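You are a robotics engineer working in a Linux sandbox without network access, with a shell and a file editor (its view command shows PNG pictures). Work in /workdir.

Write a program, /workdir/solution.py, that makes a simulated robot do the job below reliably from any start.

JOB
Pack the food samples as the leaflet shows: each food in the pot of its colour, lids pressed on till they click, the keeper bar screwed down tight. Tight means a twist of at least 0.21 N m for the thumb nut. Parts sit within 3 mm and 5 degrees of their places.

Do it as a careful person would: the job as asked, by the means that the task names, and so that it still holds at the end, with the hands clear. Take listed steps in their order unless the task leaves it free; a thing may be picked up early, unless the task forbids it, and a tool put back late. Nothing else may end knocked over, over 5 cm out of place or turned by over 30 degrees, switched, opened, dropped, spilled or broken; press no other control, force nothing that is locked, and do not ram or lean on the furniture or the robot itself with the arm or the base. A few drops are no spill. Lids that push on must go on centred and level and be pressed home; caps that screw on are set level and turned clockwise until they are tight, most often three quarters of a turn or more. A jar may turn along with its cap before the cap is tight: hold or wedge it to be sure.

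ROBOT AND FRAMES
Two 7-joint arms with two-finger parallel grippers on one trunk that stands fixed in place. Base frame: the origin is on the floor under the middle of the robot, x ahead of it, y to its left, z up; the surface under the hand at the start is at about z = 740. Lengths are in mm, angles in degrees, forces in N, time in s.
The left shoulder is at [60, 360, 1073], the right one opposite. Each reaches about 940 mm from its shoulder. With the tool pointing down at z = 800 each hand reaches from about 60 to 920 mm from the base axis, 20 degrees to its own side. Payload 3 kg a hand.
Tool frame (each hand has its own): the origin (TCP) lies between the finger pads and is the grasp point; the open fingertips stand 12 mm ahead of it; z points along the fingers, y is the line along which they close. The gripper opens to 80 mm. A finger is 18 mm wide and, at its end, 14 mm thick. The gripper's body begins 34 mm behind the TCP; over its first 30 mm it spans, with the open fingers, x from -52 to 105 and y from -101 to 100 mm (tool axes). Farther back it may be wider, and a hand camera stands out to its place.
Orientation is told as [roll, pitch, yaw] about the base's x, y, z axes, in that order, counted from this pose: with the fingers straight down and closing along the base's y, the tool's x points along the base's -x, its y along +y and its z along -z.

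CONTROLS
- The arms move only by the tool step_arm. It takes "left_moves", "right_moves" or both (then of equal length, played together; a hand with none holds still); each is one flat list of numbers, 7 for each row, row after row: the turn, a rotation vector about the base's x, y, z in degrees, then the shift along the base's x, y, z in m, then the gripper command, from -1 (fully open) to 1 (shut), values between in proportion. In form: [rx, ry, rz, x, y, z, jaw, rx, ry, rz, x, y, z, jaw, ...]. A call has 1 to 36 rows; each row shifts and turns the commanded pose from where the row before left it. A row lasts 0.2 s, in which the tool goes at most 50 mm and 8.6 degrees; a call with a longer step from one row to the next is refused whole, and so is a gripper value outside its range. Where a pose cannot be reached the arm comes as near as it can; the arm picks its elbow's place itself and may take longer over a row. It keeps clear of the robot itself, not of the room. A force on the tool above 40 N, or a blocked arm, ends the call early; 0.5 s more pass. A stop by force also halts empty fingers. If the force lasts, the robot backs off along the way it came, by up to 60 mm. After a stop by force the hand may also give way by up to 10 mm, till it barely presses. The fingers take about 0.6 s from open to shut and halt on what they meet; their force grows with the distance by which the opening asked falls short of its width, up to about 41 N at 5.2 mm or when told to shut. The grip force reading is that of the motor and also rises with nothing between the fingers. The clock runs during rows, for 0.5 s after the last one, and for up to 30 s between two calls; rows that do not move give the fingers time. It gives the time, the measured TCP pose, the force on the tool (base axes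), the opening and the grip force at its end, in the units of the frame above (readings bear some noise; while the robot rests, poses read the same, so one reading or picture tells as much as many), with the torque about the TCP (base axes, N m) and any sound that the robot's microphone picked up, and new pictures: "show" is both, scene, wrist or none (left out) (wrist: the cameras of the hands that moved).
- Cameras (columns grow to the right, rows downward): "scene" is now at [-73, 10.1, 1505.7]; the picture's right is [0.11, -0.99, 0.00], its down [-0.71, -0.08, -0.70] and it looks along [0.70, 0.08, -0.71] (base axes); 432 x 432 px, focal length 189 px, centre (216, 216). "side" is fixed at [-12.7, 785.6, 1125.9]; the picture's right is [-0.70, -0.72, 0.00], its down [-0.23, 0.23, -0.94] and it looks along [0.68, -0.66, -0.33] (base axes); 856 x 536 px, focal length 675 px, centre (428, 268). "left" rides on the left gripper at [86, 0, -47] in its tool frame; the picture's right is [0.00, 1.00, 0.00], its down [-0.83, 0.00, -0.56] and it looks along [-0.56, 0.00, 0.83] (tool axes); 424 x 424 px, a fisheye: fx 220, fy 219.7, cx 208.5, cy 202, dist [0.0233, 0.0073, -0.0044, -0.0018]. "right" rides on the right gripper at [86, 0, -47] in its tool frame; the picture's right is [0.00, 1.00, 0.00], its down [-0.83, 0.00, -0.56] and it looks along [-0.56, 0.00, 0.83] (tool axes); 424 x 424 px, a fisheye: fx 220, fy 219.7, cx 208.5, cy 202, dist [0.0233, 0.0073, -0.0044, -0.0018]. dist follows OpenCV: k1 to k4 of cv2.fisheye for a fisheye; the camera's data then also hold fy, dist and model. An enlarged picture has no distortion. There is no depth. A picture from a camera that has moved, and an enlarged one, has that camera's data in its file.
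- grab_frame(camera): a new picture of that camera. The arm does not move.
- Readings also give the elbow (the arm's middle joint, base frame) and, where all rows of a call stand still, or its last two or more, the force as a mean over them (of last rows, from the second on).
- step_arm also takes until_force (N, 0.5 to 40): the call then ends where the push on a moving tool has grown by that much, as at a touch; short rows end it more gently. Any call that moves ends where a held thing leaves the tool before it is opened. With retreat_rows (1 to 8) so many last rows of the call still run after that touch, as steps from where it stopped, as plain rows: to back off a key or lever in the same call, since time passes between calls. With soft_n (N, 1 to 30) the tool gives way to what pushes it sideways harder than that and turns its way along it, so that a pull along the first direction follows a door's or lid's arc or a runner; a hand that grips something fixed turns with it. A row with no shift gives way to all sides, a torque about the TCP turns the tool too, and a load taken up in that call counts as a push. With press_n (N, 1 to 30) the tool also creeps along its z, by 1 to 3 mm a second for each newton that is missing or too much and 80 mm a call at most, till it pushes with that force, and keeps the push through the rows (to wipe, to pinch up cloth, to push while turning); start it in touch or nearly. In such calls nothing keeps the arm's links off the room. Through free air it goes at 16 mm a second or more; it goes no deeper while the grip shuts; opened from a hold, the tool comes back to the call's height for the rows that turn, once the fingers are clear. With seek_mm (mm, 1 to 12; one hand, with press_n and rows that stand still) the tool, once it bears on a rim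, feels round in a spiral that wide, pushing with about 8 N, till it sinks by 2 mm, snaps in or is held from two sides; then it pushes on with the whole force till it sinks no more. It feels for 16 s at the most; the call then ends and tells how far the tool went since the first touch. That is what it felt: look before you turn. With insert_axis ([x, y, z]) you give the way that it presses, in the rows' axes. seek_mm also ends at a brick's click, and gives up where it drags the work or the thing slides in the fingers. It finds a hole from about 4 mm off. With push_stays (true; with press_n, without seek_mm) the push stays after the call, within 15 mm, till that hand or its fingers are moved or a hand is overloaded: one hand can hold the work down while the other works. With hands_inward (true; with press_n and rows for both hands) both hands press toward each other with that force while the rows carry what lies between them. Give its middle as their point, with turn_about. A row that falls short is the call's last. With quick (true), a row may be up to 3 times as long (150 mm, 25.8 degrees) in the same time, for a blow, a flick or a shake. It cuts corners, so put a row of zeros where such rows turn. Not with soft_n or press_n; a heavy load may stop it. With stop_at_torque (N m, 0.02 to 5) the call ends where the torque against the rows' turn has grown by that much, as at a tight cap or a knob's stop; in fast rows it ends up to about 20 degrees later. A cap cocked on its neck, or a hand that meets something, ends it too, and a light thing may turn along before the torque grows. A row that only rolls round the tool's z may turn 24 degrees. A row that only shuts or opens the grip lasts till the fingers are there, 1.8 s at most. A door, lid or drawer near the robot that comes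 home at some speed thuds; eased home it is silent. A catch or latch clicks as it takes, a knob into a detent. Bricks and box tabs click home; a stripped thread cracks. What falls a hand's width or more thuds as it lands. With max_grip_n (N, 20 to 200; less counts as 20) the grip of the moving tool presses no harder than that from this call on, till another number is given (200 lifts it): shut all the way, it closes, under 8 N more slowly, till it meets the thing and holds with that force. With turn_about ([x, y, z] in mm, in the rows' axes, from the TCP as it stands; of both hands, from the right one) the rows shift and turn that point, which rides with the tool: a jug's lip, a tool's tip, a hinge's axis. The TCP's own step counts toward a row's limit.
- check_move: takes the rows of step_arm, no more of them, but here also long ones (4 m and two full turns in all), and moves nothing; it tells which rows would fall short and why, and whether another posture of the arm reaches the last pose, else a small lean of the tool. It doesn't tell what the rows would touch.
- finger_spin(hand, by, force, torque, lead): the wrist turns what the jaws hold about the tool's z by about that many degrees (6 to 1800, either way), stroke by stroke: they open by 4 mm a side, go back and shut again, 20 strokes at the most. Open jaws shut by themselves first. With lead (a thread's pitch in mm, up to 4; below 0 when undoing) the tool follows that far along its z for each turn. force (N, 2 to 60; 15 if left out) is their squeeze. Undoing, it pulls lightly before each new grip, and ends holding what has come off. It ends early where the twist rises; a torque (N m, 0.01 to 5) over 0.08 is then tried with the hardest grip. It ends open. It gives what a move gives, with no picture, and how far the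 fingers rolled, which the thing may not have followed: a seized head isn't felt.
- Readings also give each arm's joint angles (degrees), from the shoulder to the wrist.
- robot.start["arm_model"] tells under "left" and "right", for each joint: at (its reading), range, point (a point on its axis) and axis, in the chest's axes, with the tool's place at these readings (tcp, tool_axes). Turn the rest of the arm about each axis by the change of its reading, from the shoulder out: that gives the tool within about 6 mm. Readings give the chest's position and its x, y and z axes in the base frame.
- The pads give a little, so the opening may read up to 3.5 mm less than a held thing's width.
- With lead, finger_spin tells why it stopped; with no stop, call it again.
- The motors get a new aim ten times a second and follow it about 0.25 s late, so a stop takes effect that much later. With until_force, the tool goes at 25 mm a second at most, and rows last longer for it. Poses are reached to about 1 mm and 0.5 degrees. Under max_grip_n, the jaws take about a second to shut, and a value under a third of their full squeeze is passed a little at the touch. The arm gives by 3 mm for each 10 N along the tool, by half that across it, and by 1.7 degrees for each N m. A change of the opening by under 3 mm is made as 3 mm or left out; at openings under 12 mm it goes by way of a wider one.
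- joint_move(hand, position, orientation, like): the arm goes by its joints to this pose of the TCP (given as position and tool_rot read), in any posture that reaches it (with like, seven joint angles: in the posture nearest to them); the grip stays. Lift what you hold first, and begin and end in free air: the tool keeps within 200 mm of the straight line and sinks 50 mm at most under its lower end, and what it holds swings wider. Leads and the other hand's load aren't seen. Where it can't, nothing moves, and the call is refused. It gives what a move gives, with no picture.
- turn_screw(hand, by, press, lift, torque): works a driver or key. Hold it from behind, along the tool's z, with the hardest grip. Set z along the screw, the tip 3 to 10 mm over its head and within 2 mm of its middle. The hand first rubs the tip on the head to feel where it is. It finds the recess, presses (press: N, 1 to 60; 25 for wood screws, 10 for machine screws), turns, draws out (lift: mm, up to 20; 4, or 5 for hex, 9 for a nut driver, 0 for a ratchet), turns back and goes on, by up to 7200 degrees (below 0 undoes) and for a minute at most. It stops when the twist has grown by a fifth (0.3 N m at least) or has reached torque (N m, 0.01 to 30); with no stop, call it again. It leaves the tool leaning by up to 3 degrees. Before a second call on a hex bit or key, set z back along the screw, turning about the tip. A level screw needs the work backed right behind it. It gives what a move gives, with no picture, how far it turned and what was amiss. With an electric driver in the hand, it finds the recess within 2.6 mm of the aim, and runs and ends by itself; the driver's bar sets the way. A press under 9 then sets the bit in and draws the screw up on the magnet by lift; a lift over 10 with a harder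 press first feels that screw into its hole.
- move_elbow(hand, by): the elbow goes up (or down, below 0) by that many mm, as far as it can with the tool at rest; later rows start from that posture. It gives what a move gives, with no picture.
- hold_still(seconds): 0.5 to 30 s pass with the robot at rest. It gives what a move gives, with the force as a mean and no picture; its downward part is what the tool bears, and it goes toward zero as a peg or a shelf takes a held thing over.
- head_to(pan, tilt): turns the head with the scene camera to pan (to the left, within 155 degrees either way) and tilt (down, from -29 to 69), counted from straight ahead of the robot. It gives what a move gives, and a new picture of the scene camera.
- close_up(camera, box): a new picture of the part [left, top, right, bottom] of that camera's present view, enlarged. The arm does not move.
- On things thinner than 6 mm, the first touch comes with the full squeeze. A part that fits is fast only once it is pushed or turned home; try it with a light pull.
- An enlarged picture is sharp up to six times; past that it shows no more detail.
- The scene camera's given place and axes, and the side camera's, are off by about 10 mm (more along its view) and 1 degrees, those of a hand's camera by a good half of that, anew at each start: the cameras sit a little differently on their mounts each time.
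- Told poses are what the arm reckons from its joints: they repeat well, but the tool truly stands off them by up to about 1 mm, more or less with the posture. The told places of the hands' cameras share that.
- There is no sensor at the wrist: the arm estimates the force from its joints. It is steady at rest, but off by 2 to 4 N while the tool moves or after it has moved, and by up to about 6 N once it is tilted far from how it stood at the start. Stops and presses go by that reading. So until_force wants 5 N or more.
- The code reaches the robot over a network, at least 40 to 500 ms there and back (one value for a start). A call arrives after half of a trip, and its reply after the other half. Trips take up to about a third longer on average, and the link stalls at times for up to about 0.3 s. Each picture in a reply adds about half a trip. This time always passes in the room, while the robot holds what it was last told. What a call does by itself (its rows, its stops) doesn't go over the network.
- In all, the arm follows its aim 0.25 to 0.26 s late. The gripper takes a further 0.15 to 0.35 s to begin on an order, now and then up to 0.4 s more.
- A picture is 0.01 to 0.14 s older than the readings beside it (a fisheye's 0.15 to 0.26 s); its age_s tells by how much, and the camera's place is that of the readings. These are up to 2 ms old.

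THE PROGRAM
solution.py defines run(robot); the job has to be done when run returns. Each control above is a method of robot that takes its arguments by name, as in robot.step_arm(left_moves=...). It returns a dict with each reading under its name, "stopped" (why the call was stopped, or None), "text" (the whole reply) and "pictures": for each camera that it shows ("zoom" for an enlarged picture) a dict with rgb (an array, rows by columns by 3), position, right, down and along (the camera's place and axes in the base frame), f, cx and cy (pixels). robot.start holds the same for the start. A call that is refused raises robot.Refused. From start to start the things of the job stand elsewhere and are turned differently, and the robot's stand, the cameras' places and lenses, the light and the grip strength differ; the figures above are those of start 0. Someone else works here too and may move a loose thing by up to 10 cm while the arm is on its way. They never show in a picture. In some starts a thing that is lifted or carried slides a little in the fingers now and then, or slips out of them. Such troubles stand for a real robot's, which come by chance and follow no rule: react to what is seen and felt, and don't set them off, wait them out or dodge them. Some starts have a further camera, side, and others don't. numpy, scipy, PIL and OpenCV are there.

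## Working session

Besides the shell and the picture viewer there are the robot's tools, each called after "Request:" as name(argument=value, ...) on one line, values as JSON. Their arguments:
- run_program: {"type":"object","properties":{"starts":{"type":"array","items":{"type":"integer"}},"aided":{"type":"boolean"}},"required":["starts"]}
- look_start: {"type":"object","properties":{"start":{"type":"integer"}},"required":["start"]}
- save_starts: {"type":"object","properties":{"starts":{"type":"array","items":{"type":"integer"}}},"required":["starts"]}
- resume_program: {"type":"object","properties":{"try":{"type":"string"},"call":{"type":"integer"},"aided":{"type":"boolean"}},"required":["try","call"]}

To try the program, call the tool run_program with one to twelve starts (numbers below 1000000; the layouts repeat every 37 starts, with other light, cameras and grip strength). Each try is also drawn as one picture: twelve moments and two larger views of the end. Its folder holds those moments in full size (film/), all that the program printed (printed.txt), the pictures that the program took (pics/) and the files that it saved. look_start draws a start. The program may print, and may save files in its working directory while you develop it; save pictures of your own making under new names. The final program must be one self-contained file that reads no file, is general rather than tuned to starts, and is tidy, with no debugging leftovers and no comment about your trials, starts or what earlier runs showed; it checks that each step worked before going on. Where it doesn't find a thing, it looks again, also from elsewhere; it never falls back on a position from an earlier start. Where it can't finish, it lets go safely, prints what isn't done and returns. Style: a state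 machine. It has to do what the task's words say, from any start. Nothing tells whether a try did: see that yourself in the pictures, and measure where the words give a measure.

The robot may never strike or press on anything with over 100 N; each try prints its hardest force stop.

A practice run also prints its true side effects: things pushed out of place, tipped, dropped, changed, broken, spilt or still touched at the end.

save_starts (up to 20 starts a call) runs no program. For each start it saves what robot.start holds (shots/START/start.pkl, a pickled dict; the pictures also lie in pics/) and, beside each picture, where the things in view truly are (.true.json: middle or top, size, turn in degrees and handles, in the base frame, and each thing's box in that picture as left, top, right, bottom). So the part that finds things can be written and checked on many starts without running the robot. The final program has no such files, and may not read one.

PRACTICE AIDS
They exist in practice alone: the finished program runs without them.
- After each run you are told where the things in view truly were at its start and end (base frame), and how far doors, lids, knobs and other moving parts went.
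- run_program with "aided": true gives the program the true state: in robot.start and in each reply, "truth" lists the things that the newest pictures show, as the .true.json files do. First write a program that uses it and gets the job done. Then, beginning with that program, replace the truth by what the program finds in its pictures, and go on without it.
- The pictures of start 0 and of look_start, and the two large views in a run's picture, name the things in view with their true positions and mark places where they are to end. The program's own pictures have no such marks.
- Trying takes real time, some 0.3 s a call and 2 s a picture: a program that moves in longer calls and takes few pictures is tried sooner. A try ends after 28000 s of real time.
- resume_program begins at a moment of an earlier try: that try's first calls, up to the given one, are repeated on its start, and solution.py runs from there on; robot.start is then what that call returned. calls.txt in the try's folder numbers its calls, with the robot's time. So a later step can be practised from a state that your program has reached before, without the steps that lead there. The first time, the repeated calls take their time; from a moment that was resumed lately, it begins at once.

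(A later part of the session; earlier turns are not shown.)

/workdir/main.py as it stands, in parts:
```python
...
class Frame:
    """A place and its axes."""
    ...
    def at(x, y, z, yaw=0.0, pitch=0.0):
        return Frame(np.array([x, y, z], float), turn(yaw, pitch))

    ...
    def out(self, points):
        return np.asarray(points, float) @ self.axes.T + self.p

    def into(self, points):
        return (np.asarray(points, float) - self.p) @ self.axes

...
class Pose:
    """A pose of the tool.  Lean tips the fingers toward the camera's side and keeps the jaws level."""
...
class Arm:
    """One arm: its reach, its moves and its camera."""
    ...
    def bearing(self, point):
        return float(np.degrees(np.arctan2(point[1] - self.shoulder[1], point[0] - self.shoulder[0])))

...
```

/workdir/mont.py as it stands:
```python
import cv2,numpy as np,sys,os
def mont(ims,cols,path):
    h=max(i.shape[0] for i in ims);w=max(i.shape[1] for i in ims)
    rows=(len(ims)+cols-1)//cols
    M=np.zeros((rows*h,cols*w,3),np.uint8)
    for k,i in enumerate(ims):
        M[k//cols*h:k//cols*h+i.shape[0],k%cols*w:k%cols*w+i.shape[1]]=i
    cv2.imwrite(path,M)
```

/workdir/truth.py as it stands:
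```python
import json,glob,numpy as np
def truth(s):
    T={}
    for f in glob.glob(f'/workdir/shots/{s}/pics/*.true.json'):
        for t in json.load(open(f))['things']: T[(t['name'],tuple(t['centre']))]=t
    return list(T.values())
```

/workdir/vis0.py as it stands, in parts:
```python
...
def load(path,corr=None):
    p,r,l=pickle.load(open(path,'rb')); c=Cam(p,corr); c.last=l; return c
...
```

```bash
cd /workdir; cat src/f_plan.py; cat dev_collect.py; cat off.py
```

```text
# ---------------------------------------------------------------- planning

# tips: height of the fingertips over the part's foot; spare: how much wider than the part the jaws open
Grip = namedtuple("Grip", "tips spare force")
GRIPS = {"pot": Grip(29.5, 16, 25), "food": Grip(9.5, 17, 20), "lid": Grip(2.5, 14, 200),
         "bar": Grip(3.0, 16, 200), "nut": Grip(3.2, 14, 30)}
LEANS = (0, 6, -6, 12, -12, 18, -18, 24, 30, 36, 42)
HOVER = 100.0           # the camera looks from this far behind a grasp
CARRY_FOOT = TABLE + STUD_TOP + 16
RELEASE_SPARE = 8.0
RELAY_COST = 12.0

Stance = namedtuple("Stance", "cost pose")
Plan = namedtuple("Plan", "cost arm pick place stop")    # stop: where it is set down on the way, or None


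def clearance(pose, gap, cloud, load=None):
    """Distance between the cloud and the hand, with what it carries: (part, its frame in the tool's)."""
    frame = pose.frame
    near = cloud[(np.abs(cloud[:, :2] - pose.p[:2]) < 230).all(1) & (cloud[:, 2] > pose.p[2] - 90)]
    boxes = np.array(BODY_BOXES + finger_boxes(gap), float)
    body = boxes[:len(BODY_BOXES)] * frame.axes[2]
    least = min(pose.p[2] + body.min(1).sum(1).min() - TABLE - 4, 50.0)
    pairs = [(frame.into(near), boxes)]
    if load:
        hull = load[0].shape.hull
        pairs.append(((frame @ load[1]).into(near), np.array([[hull.min(0), hull.max(0)]])))
    for points, bounds in pairs if len(near) else ():
        outside = np.maximum(np.maximum(bounds[:, 0] - points[:, None], points[:, None] - bounds[:, 1]), 0)
        least = min(least, np.sqrt((outside * outside).sum(2).min()))
    return float(least)


def grasp_pose(part, frame, yaw, lean):
    """The pose in which the jaws hold the part, as it stands at this frame."""
    tilt = np.radians(lean)
    height = GRIPS[part.kind].tips + FINGERTIP * np.cos(tilt) + 9 * abs(np.sin(tilt))
    return Pose(frame.p + height * UP + 7 * np.sin(tilt) * turn(yaw)[:, 0], yaw, lean)


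def level_pose(held, place, yaw):
    """The pose in which a part, held like this in the tool frame, stands level at the place."""
    lean = float(np.degrees(np.arctan2(held.axes[0, 2], -held.axes[2, 2])))
    return Pose(place - Pose(np.zeros(3), yaw, lean).frame.out(held.p), yaw, lean)


def grip_width(part, frame, yaw):
    return float(np.ptp(part.shape.hull @ turn(yaw - frame.yaw)[:, 1]))


class Planner:
    """Chooses arms, grasps and ways."""

    def __init__(self, bench, arms):
        self.bench, self.arms = bench, arms
        self.failed = []        # (part, arm, pose) of grasps that did not work

    @staticmethod
    def rate(arm, pose, gap, cloud, lean_cost):
        """The cost of working in this pose; None if it is out of reach or too tight."""
        ways = [pose.backed(HOVER), pose.raised(60)]
        if not all(arm.reaches(p) for p in [pose] + ways):
            return None
        room = min(clearance(p, gap, cloud) for p in [pose, pose.backed(15), pose.backed(40)] + ways)
        if room < 2.5:
            return None
        return lean_cost * abs(pose.lean) + 30 * max(1 - room / 12, 0) ** 2 + 0.01 * abs(arm.roll(pose))

    def picks(self, arm, part, frame, lean, cloud):
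        """The ways to take the part with this lean."""
        period = {"bar": 180}.get(part.kind, 90 if part.shape.period else 15)
        stances = []
        for yaw in arm.yaws(frame.p, frame.yaw, period):
            pose, width = grasp_pose(part, frame, yaw, lean), grip_width(part, frame, yaw)
            cost = self.rate(arm, pose, width + GRIPS[part.kind].spare, cloud, 0.3)
            if cost is not None:
                cost += 0.6 * (width - 2 * part.radius)
                cost += sum(15 for p, a, old in self.failed
                            if p is part and a is arm and abs(old.yaw - yaw) < 25 and abs(old.lean - lean) < 9)
                stances.append(Stance(cost, pose))
        return stances

    def places(self, arm, part, seat, lean, cloud):
        """The ways to put the part on its seat with this lean."""
        stances = []
        for yaw in arm.yaws(seat.p, seat.yaw, 180 if part.kind == "bar" else 10):
            pose = grasp_pose(part, seat, yaw, lean)
            if part.kind == "nut" and (lean or abs(arm.roll(pose) - arm.roll_range.mean()) > 50):
                continue
            cost = self.rate(arm, pose, 2 * part.radius + RELEASE_SPARE, cloud, 0.4 if part.kind == "food" else 1.0)
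            if cost is not None:
                stances.append(Stance(cost, pose))
        return stances

    @staticmethod
    def pair(arm, part, frame, seat, picks, places):
        """The best plan out of these picks and places."""
        def cost(pick, place):
            swing = place.pose.yaw - pick.pose.yaw
            askew = part.shape.period and abs(wrap(frame.yaw + swing - seat.yaw, part.shape.period)) > 1
            return pick.cost + place.cost + 0.01 * (abs(swing) + abs(pick.pose.yaw - arm.pose.yaw)) + 5 * askew

        plans = [Plan(cost(pick, place), arm, pick.pose, place.pose, None) for pick in picks for place in places]
        return min(plans, key=lambda plan: plan.cost, default=None)

    def direct(self, part, frame, seat, cloud, places):
        best = None
        for (arm, lean), stances in places.items():
            if best is None or min(stance.cost for stance in stances) + 0.3 * abs(lean) < best.cost:
                plan = self.pair(arm, part, frame, seat, self.picks(arm, part, frame, lean, cloud), stances)
                if plan and (best is None or plan.cost < best.cost):
                    best = plan
        return best

    def free_spots(self, part, cloud):
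        """Empty places to set the part down on, nearest first.  Food stays on its tray."""
        bench = self.bench
        if part.kind == "food" and bench.tray:
            spots = bench.tray.out(lattice(spread(84, 21), spread(44, 22), [TRAY_FLOOR]))
            cloud = cloud[cloud[:, 2] > TABLE + TRAY_SIZE[2] + 1]
        else:
            spots = bench.bare_spots()
        reach = np.hypot(*part.shape.size[:2]) / 2 if part.kind == "bar" else part.radius
        spots = [spot for spot in spots if np.hypot(*(cloud - spot)[:, :2].T).min() > reach + 24]
        return sorted(spots, key=lambda spot: apart(spot, part.frame.p))

    def relay(self, part, seat, cloud, places, limit):
        """A plan that first takes the part to a spot from which it can be seated well."""
        picks = {(arm, lean): self.picks(arm, part, part.frame, lean, cloud) for lean in LEANS for arm in self.arms}
        picks = {key: sorted(stances, key=lambda stance: stance.cost)[:4] for key, stances in picks.items() if stances}
        order = sorted(picks, key=lambda key: picks[key][0].cost)[:4]
        easiest = min(stance.cost for stances in places.values() for stance in stances)
        good = {key: stances for key, stances in places.items() if min(s.cost for s in stances) < easiest + 3}
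        best, tried = None, 0
        for spot in self.free_spots(part, cloud) if order else ():
            stop = Frame.at(*spot, part.frame.yaw)
            onward = self.direct(part, stop, seat, cloud, good)
            for arm, lean in order if onward else ():
                plan = self.pair(arm, part, part.frame, stop, picks[arm, lean], self.picks(arm, part, stop, lean, cloud))
                cost = plan.cost - 0.3 * abs(lean) + onward.cost + RELAY_COST if plan else np.inf
                if cost < (best.cost if best else limit):
                    turned = Frame.at(*spot, part.frame.yaw + plan.place.yaw - plan.pick.yaw)
                    best = plan._replace(cost=cost, stop=turned)
            tried += bool(onward)
            if tried >= (6 if best else 30):
                break
        return best

    def plan(self, part, seat, beneath):
        """How to bring the part to its seat, or at least nearer to it.  beneath: what it is put on."""
        cloud, above = self.bench.obstacles(part), self.bench.obstacles(part, *beneath)
        places = {(arm, lean): self.places(arm, part, seat, lean, above) for lean in LEANS for arm in self.arms}
        places = {key: stances for key, stances in places.items() if stances}
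        if not places:
            return None
        best = self.direct(part, part.frame, seat, cloud, places)
        easiest = min(stance.cost for stances in places.values() for stance in stances)
        if best is None or best.cost > easiest + RELAY_COST + 4:
            best = self.relay(part, seat, cloud, places, best.cost if best else np.inf) or best
        return best

    def route(self, arm, goal, load=None):
        """Poses by way of which the arm gets to the goal through free air."""
        cloud = self.bench.obstacles(*(load[:1] if load else ()))
        gap = max(arm.gap, arm.opening)
        needed = min(14.0, *(clearance(pose, gap, cloud, load) - 1 for pose in (arm.pose, goal)))

        def drawn_in(pose, by, rise):
            return replace(pose, p=pose.p - by * turn(arm.bearing(pose.p))[:, 0] + rise * UP)

        for back, rise in ((0, 0), (0, 50), (70, 0), (70, 50), (150, 0), (150, 60), (250, 60), (250, 150)):
            ways = [drawn_in(arm.pose, back, rise), drawn_in(goal, back, rise), goal] if back or rise else [goal]
            poses = [pose for a, b in zip([arm.pose] + ways, ways) for pose in a.steps_to(b, 20, 8)]
            if all(arm.reaches(pose, 5) for pose in poses) and all(
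                    clearance(pose, gap, cloud, load) > max(needed, 0.5) for pose in poses):
                return ways
        return None


import pickle
def run(robot):
    L,R=Arm(robot,'left'),Arm(robot,'right'); D=[]
    def look(a,tag):
        v=a.look(); D.append((tag,a.side,a.reply['pictures'][a.side],{k:x for k,x in a.reply.items() if k!='pictures'}))
    T={t['name']:t for t in robot.start['truth']}
    for a,spots in ((R,[(690,-200),(430,-250)]),(L,[(430,130),(690,130),(690,470),(430,470)])):
        a.go(a.pose.at_height(SURVEY_HEIGHT))
        for x,y in spots:
            a.go(Pose(np.array([x,y,SURVEY_HEIGHT]))); look(a,'survey')
        a.go(a.rest)
    c=np.array(T['sample carrier']['centre']); c[2]=764
    for a in (L,R):
        b=a.bearing(c); n=0
        for rel,lean in ((0,0),(60,-10),(-60,-10),(0,-25),(0,20)):
            for back in range(0,200,20):
                p=Pose(c-back*turn(b)[:,0]+[0,0,165],b+rel,lean)
                p=replace(p,p=p.p+turn(b+rel)[:,0]*(86*np.cos(np.radians(lean))-47*np.sin(np.radians(lean))-(165+47+86*np.sin(np.radians(lean)))*np.tan(np.radians(22-lean))))
                if a.reaches(p): break
            else: continue
            if not n: a.go(p.at_height(1020))
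            n+=1; a.go(p); look(a,'calib')
        if a is R:
            for name in ('rice ball','chicken bite','chayote cube','carrot round','keeper bar'):
                if name in T:
                    q=np.array(T[name]['centre']); p=Pose(np.array([q[0],q[1],865]),T[name]['yaw']%180-90)
                    if a.reaches(p): a.go(p.at_height(900)); a.go(p); look(a,name); a.go(p.at_height(900))
        a.go(a.pose.at_height(1020)); a.go(a.rest)
    pickle.dump(D,open('data.pkl','wb'))
import pickle,glob,sys,time,importlib,os
import numpy as np, cv2
from truth import truth
from mont import mont
np.set_printoptions(suppress=True,linewidth=200,precision=2)
src=''.join(open(f).read() for f in sorted(glob.glob('/workdir/src/*.py')))
open('/workdir/main.py','w').write(src)
from main import *
STARTS=[1,5,8,12,20,24,25,34]
def mkview(pic,r,side,lens):
    ax=Rotation.from_euler('xyz',r[side+'_tool_rot'],degrees=True).as_matrix()@FINGERS_DOWN
    return View(pic,lens,Frame(np.array(r[side+'_position'],float),ax),r[side+'_finger_gap'])
def data(s,cal=False):
    D=pickle.load(open(glob.glob(f'runs/01[12]_start{s}/data.pkl')[0],'rb')); L={'left':Lens(),'right':Lens()}
    if cal: L=pickle.load(open(f'cal{s}.pkl','rb'))
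    return [(t,h,mkview(p,r,h,L[h])) for t,h,p,r in D],L,{t['name']:t for t in truth(s)}
def show(v,shape,frame,size=200,text=''):
    _,P,_=edges_of(v,shape,frame); uv=v.project(P); m=uv.mean(0); h=max(np.ptp(uv,axis=0).max()*.7,16); s=size/(2*h)
    im=cv2.warpAffine(np.clip(v.rgb,0,255).astype(np.uint8)[...,::-1],np.array([[s,0,size/2-s*m[0]],[0,s,size/2-s*m[1]]]),(size,size),flags=cv2.INTER_CUBIC)
    for p,ok in zip((uv-m)*s+size/2,v.sees(uv)): cv2.circle(im,tuple(int(round(x*8)) for x in p),7,(255,0,255) if ok else (255,255,0),-1,shift=3)
    cv2.putText(im,text,(2,12),0,.42,(255,255,255),1); return im
```

```bash
cd /workdir; cat truth.py mont.py t11.py; ls start0/pics shots/3 shots/3/* | head -40; python3 -c "
from truth import truth
for t in truth(3): print({k:v for k,v in t.items() if k!='box'})
"; cat runs/009_start0/calls.txt | tail -15 | cut -c1-200; ls runs/009_start0
```

```text
import json,glob,numpy as np
def truth(s):
    T={}
    for f in glob.glob(f'/workdir/shots/{s}/pics/*.true.json'):
        for t in json.load(open(f))['things']: T[(t['name'],tuple(t['centre']))]=t
    return list(T.values())
import cv2,numpy as np,sys,os
def mont(ims,cols,path):
    h=max(i.shape[0] for i in ims);w=max(i.shape[1] for i in ims)
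    rows=(len(ims)+cols-1)//cols
    M=np.zeros((rows*h,cols*w,3),np.uint8)
    for k,i in enumerate(ims):
        M[k//cols*h:k//cols*h+i.shape[0],k%cols*w:k%cols*w+i.shape[1]]=i
    cv2.imwrite(path,M)
from off import *
NM={'carrot round':'orange','chicken bite':'brown','rice ball':'white','watermelon cube':'red','chayote cube':'green','small corn round':'yellow'}
class R: pass
for s in (map(int,sys.argv[1:]) if sys.argv[1:] else range(37)):
    r=R(); r.start=pickle.load(open(f'shots/{s}/start.pkl','rb')); arms=[Arm(r,'left'),Arm(r,'right')]
    B=Bench(); T=truth(s); k=0; t0=time.time()
    for t in T:
        n=t['name']; F=Frame.at(*t['centre'][:2],t['foot_top_z'][0],t['yaw'])
        if n=='sample carrier': B.carrier=F
        elif 'sample pot' in n: B.pots[n.split()[0]].frame=F
        elif n in NM: B.foods[NM[n]].frame=F
        elif 'bar' in n: B.bar.frame=F
        elif 'lid' in n and k<6: B.lids[k].frame=F; k+=1
    B.tray=Frame.at(*np.mean([f.frame.p for f in B.foods.values()],0)[:2],740,B.foods['orange'].frame.yaw)
    B.stood=[p.frame.p for p in B.parts if p.frame]
    P=Planner(B,arms); out=[]; l0=B.lids[0].frame
    steps=[(B.pots[c],(*WELLS[c],7),[]) for c in WELLS]+[(B.foods[c],(*WELLS[c],45),[B.pots[c]]) for c in WELLS]+[(B.lids[i],(*WELLS[c],43),[B.pots[c]]) for i,c in enumerate(WELLS)]+[(B.bar,(0,0,56),B.lids),(B.nut,(0,0,66),[B.bar])]
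    for part,at,ben in steps:
        if part.frame is None: part.frame=Frame.at(*l0.p)
        seat=B.carrier@Frame.at(*at); txt=''
        for i in range(3):
            pl=P.plan(part,seat,ben)
            if pl is None: txt+='NONE'; break
            txt+=pl.arm.side[0]+(str(pl.pick.lean) if pl.pick.lean else ''); pl.arm.pose=pl.place
            if pl.stop is None: break
            part.frame=pl.stop; txt+='>'
        part.frame=seat if part.kind!='food' else seat.moved([0,0,-34]); part.seated=True; out.append(txt)
    print(s,' '.join(out[:6]),'|',' '.join(out[6:12]),'|',' '.join(out[12:18]),'|',*out[18:],'%.0fs'%(time.time()-t0),flush=True)
shots/3/start.pkl

shots/3:
pics
start.pkl

shots/3/pics:
000_left.json
000_left.png
000_left.true.json
000_right.json
000_right.png
000_right.true.json
000_scene.json
000_scene.png
000_scene.true.json
000_side.json
000_side.png
000_side.true.json

start0/pics:
000_left.json
000_left.png
000_right.json
000_right.png
000_scene.json
000_scene.png
000_side.json
000_side.png
{'name': 'sample carrier', 'centre': [703.0, 127.0, 782.0], 'size': [250.0, 188.0, 84.0], 'yaw': -85.0, 'tilt': 0, 'foot_top_z': [740.0, 824.0]}
{'name': 'white sample pot', 'centre': [895.0, 534.0, 762.0], 'size': [50.0, 50.0, 45.0], 'yaw': -75.0, 'tilt': 0, 'foot_top_z': [740.0, 785.0]}
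{'name': 'rice ball', 'centre': [571.0, -280.0, 756.0], 'size': [30.0, 29.0, 25.0], 'yaw': -77.0, 'tilt': 0, 'foot_top_z': [744.0, 769.0]}
{'name': 'brown sample pot', 'centre': [607.0, 519.0, 762.0], 'size': [50.0, 50.0, 45.0], 'yaw': 85.0, 'tilt': 0, 'foot_top_z': [740.0, 785.0]}
{'name': 'chicken bite', 'centre': [642.0, -209.0, 755.0], 'size': [31.0, 25.0, 23.0], 'yaw': -63.0, 'tilt': 0, 'foot_top_z': [744.0, 767.0]}
{'name': 'orange sample pot', 'centre': [757.0, 573.0, 762.0], 'size': [50.0, 50.0, 45.0], 'yaw': 118.0, 'tilt': 0, 'foot_top_z': [740.0, 785.0]}
{'name': 'carrot round', 'centre': [573.0, -136.0, 755.0], 'size': [27.0, 27.0, 22.0], 'yaw': -91.0, 'tilt': 0, 'foot_top_z': [744.0, 766.0]}
{'name': 'yellow sample pot', 'centre': [732.0, 352.0, 762.0], 'size': [50.0, 50.0, 45.0], 'yaw': -87.0, 'tilt': 0, 'foot_top_z': [740.0, 785.0]}
{'name': 'small corn round', 'centre': [572.0, -208.0, 754.0], 'size': [31.0, 29.0, 21.0], 'yaw': -84.0, 'tilt': 0, 'foot_top_z': [744.0, 765.0]}
{'name': 'green sample pot', 'centre': [940.0, 428.0, 762.0], 'size': [50.0, 50.0, 45.0], 'yaw': 139.0, 'tilt': 0, 'foot_top_z': [740.0, 785.0]}
{'name': 'chayote cube', 'centre': [643.0, -137.0, 755.0], 'size': [24.0, 23.0, 22.0], 'yaw': -70.0, 'tilt': 0, 'foot_top_z': [744.0, 766.0]}
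{'name': 'red sample pot', 'centre': [743.0, 436.0, 762.0], 'size': [50.0, 50.0, 45.0], 'yaw': 39.0, 'tilt': 0, 'foot_top_z': [740.0, 785.0]}
{'name': 'watermelon cube', 'centre': [641.0, -281.0, 755.0], 'size': [24.0, 24.0, 23.0], 'yaw': -56.0, 'tilt': 0, 'foot_top_z': [744.0, 767.0]}
{'name': 'keeper bar', 'centre': [827.0, -145.0, 757.0], 'size': [220.0, 54.0, 10.0], 'yaw': -81.0, 'tilt': 0, 'foot_top_z': [752.0, 762.0]}
{'name': 'pot lid', 'centre': [524.0, 599.0, 747.0], 'size': [57.0, 57.0, 13.0], 'yaw': -149.0, 'tilt': 0, 'foot_top_z': [740.0, 753.0]}
{'name': 'pot lid', 'centre': [503.0, 433.0, 747.0], 'size': [57.0, 57.0, 13.0], 'yaw': -161.0, 'tilt': 0, 'foot_top_z': [740.0, 753.0]}
48 96.8 s step_arm
49 100.8 s step_arm
50 102.0 s step_arm
51 103.5 s step_arm
52 107.5 s step_arm
53 108.7 s step_arm
54 110.2 s step_arm
55 114.2 s step_arm
56 115.4 s step_arm
57 117.1 s step_arm
58 121.1 s step_arm
59 122.3 s step_arm
60 124.0 s step_arm
61 128.0 s step_arm
62 129.1 s step_arm
calls.txt
film
film.png
pics
printed.txt
solution.py
```

View /workdir/start0/pics/000_side.png

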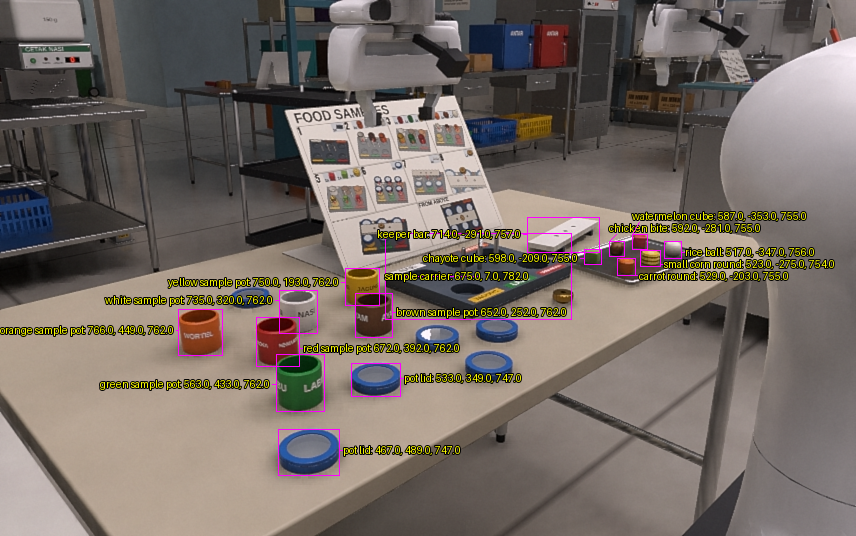

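```bash
cd /workdir; cat > t13.py <<'E'
from off import *
class R: pass
for s in range(37):
    r=R(); r.start=pickle.load(open(f'shots/{s}/start.pkl','rb')); arms=[Arm(r,'left'),Arm(r,'right')]
    T={t['name']:t for t in truth(s)}
    if 'keeper bar' not in T: print(s,'nobar'); continue
    t=T['keeper bar']; F=Frame.at(*t['centre'][:2],752,t['yaw'])
    def st(a,fr):
        x,y,z=fr.into(a.shoulder); return np.hypot(np.hypot(x,y)-88,z+207)
    a=arms[1]; o=[]
    for off in (-80,-40,0,40,80):
        o.append(st(a,Pose(F.out([off,0,15.5]),F.yaw).frame))
    c=T['sample carrier']; C=Frame.at(*c['centre'][:2],796,c['yaw'])
    if o[2]>670 or st(a,Pose(C.out([0,0,15.5]),C.yaw).frame)>690: print(s,t['centre'],t['yaw'],np.round(o),'bearing',round(a.bearing(F.p)),'place',[round(st(b,Pose(C.out([0,0,15.5]),C.yaw).frame)) for b in arms],c['centre'],c['yaw'])
E
python3 t13.py; python3 - <<'E'
import cv2,glob,json
import numpy as np
for f in sorted(glob.glob('/workdir/runs/012_start24/pics/*.png'))[:30]: print(f.split('/')[-1],end=' ')
E
```

```text
1 [816.0, -201.0, 757.0] -105.0 [730. 710. 692. 674. 659.] bearing 12 place [682, 744] [771.0, 69.0, 782.0] -92.0
3 [827.0, -145.0, 757.0] -81.0 [729. 721. 715. 712. 710.] bearing 16 place [599, 721] [703.0, 127.0, 782.0] -85.0
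8 [837.0, -264.0, 757.0] -84.0 [707. 704. 702. 702. 704.] bearing 7 place [620, 613] [663.0, -7.0, 782.0] -92.0
19 [721.0, -142.0, 757.0] -86.0 [639. 627. 616. 607. 601.] bearing 18 place [557, 694] [662.0, 136.0, 782.0] -89.0
20 [611.0, -97.0, 757.0] -94.0 [574. 552. 532. 513. 497.] bearing 26 place [521, 701] [637.0, 175.0, 782.0] -99.0
21 [803.0, -249.0, 757.0] -109.0 [710. 690. 671. 653. 638.] bearing 8 place [626, 665] [695.0, 40.0, 782.0] -90.0
24 [905.0, -200.0, 757.0] -89.0 [795. 786. 778. 772. 768.] bearing 11 place [662, 739] [755.0, 85.0, 782.0] -94.0
25 [810.0, -281.0, 757.0] -83.0 [676. 674. 673. 675. 679.] bearing 6 place [571, 566] [606.0, -5.0, 782.0] 174.0
26 [790.0, -119.0, 757.0] -109.0 [738. 713. 688. 665. 643.] bearing 18 place [552, 715] [666.0, 164.0, 782.0] 88.0
27 [739.0, -139.0, 757.0] -81.0 [650. 641. 634. 629. 626.] bearing 18 place [560, 736] [680.0, 180.0, 782.0] -86.0
29 [671.0, -149.0, 757.0] -97.0 [605. 585. 567. 551. 537.] bearing 19 place [562, 697] [667.0, 135.0, 782.0] -90.0
31 [722.0, -91.0, 757.0] -99.0 [678. 655. 634. 615. 597.] bearing 22 place [556, 724] [673.0, 170.0, 782.0] -178.0
34 [755.0, -133.0, 757.0] -76.0 [661. 655. 651. 649. 650.] bearing 18 place [550, 717] [665.0, 167.0, 782.0] 75.0
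35 [850.0, -238.0, 757.0] -90.0 [734. 725. 718. 713. 710.] bearing 9 place [641, 717] [731.0, 81.0, 782.0] -86.0
000_left.png 000_right.png 000_scene.png 000_side.png 003_right.png 006_right.png 011_left.png 014_left.png 016_left.png 019_left.png 025_left.png 027_left.png 030_left.png 032_left.png 035_left.png 042_right.png 044_right.png 047_right.png 049_right.png 052_right.png 055_right.png 060_right.png 065_right.png 070_right.png 
```

```bash
cd /workdir; python3 - <<'E'
import cv2
from mont import mont
ims=[cv2.resize(cv2.imread(f'/workdir/runs/012_start24/pics/{n}.png'),None,fx=1.5,fy=1.5,interpolation=cv2.INTER_CUBIC) for n in ('003_right','047_right')]
mont(ims,2,'v.png')
E
```

```text
(no output)
```

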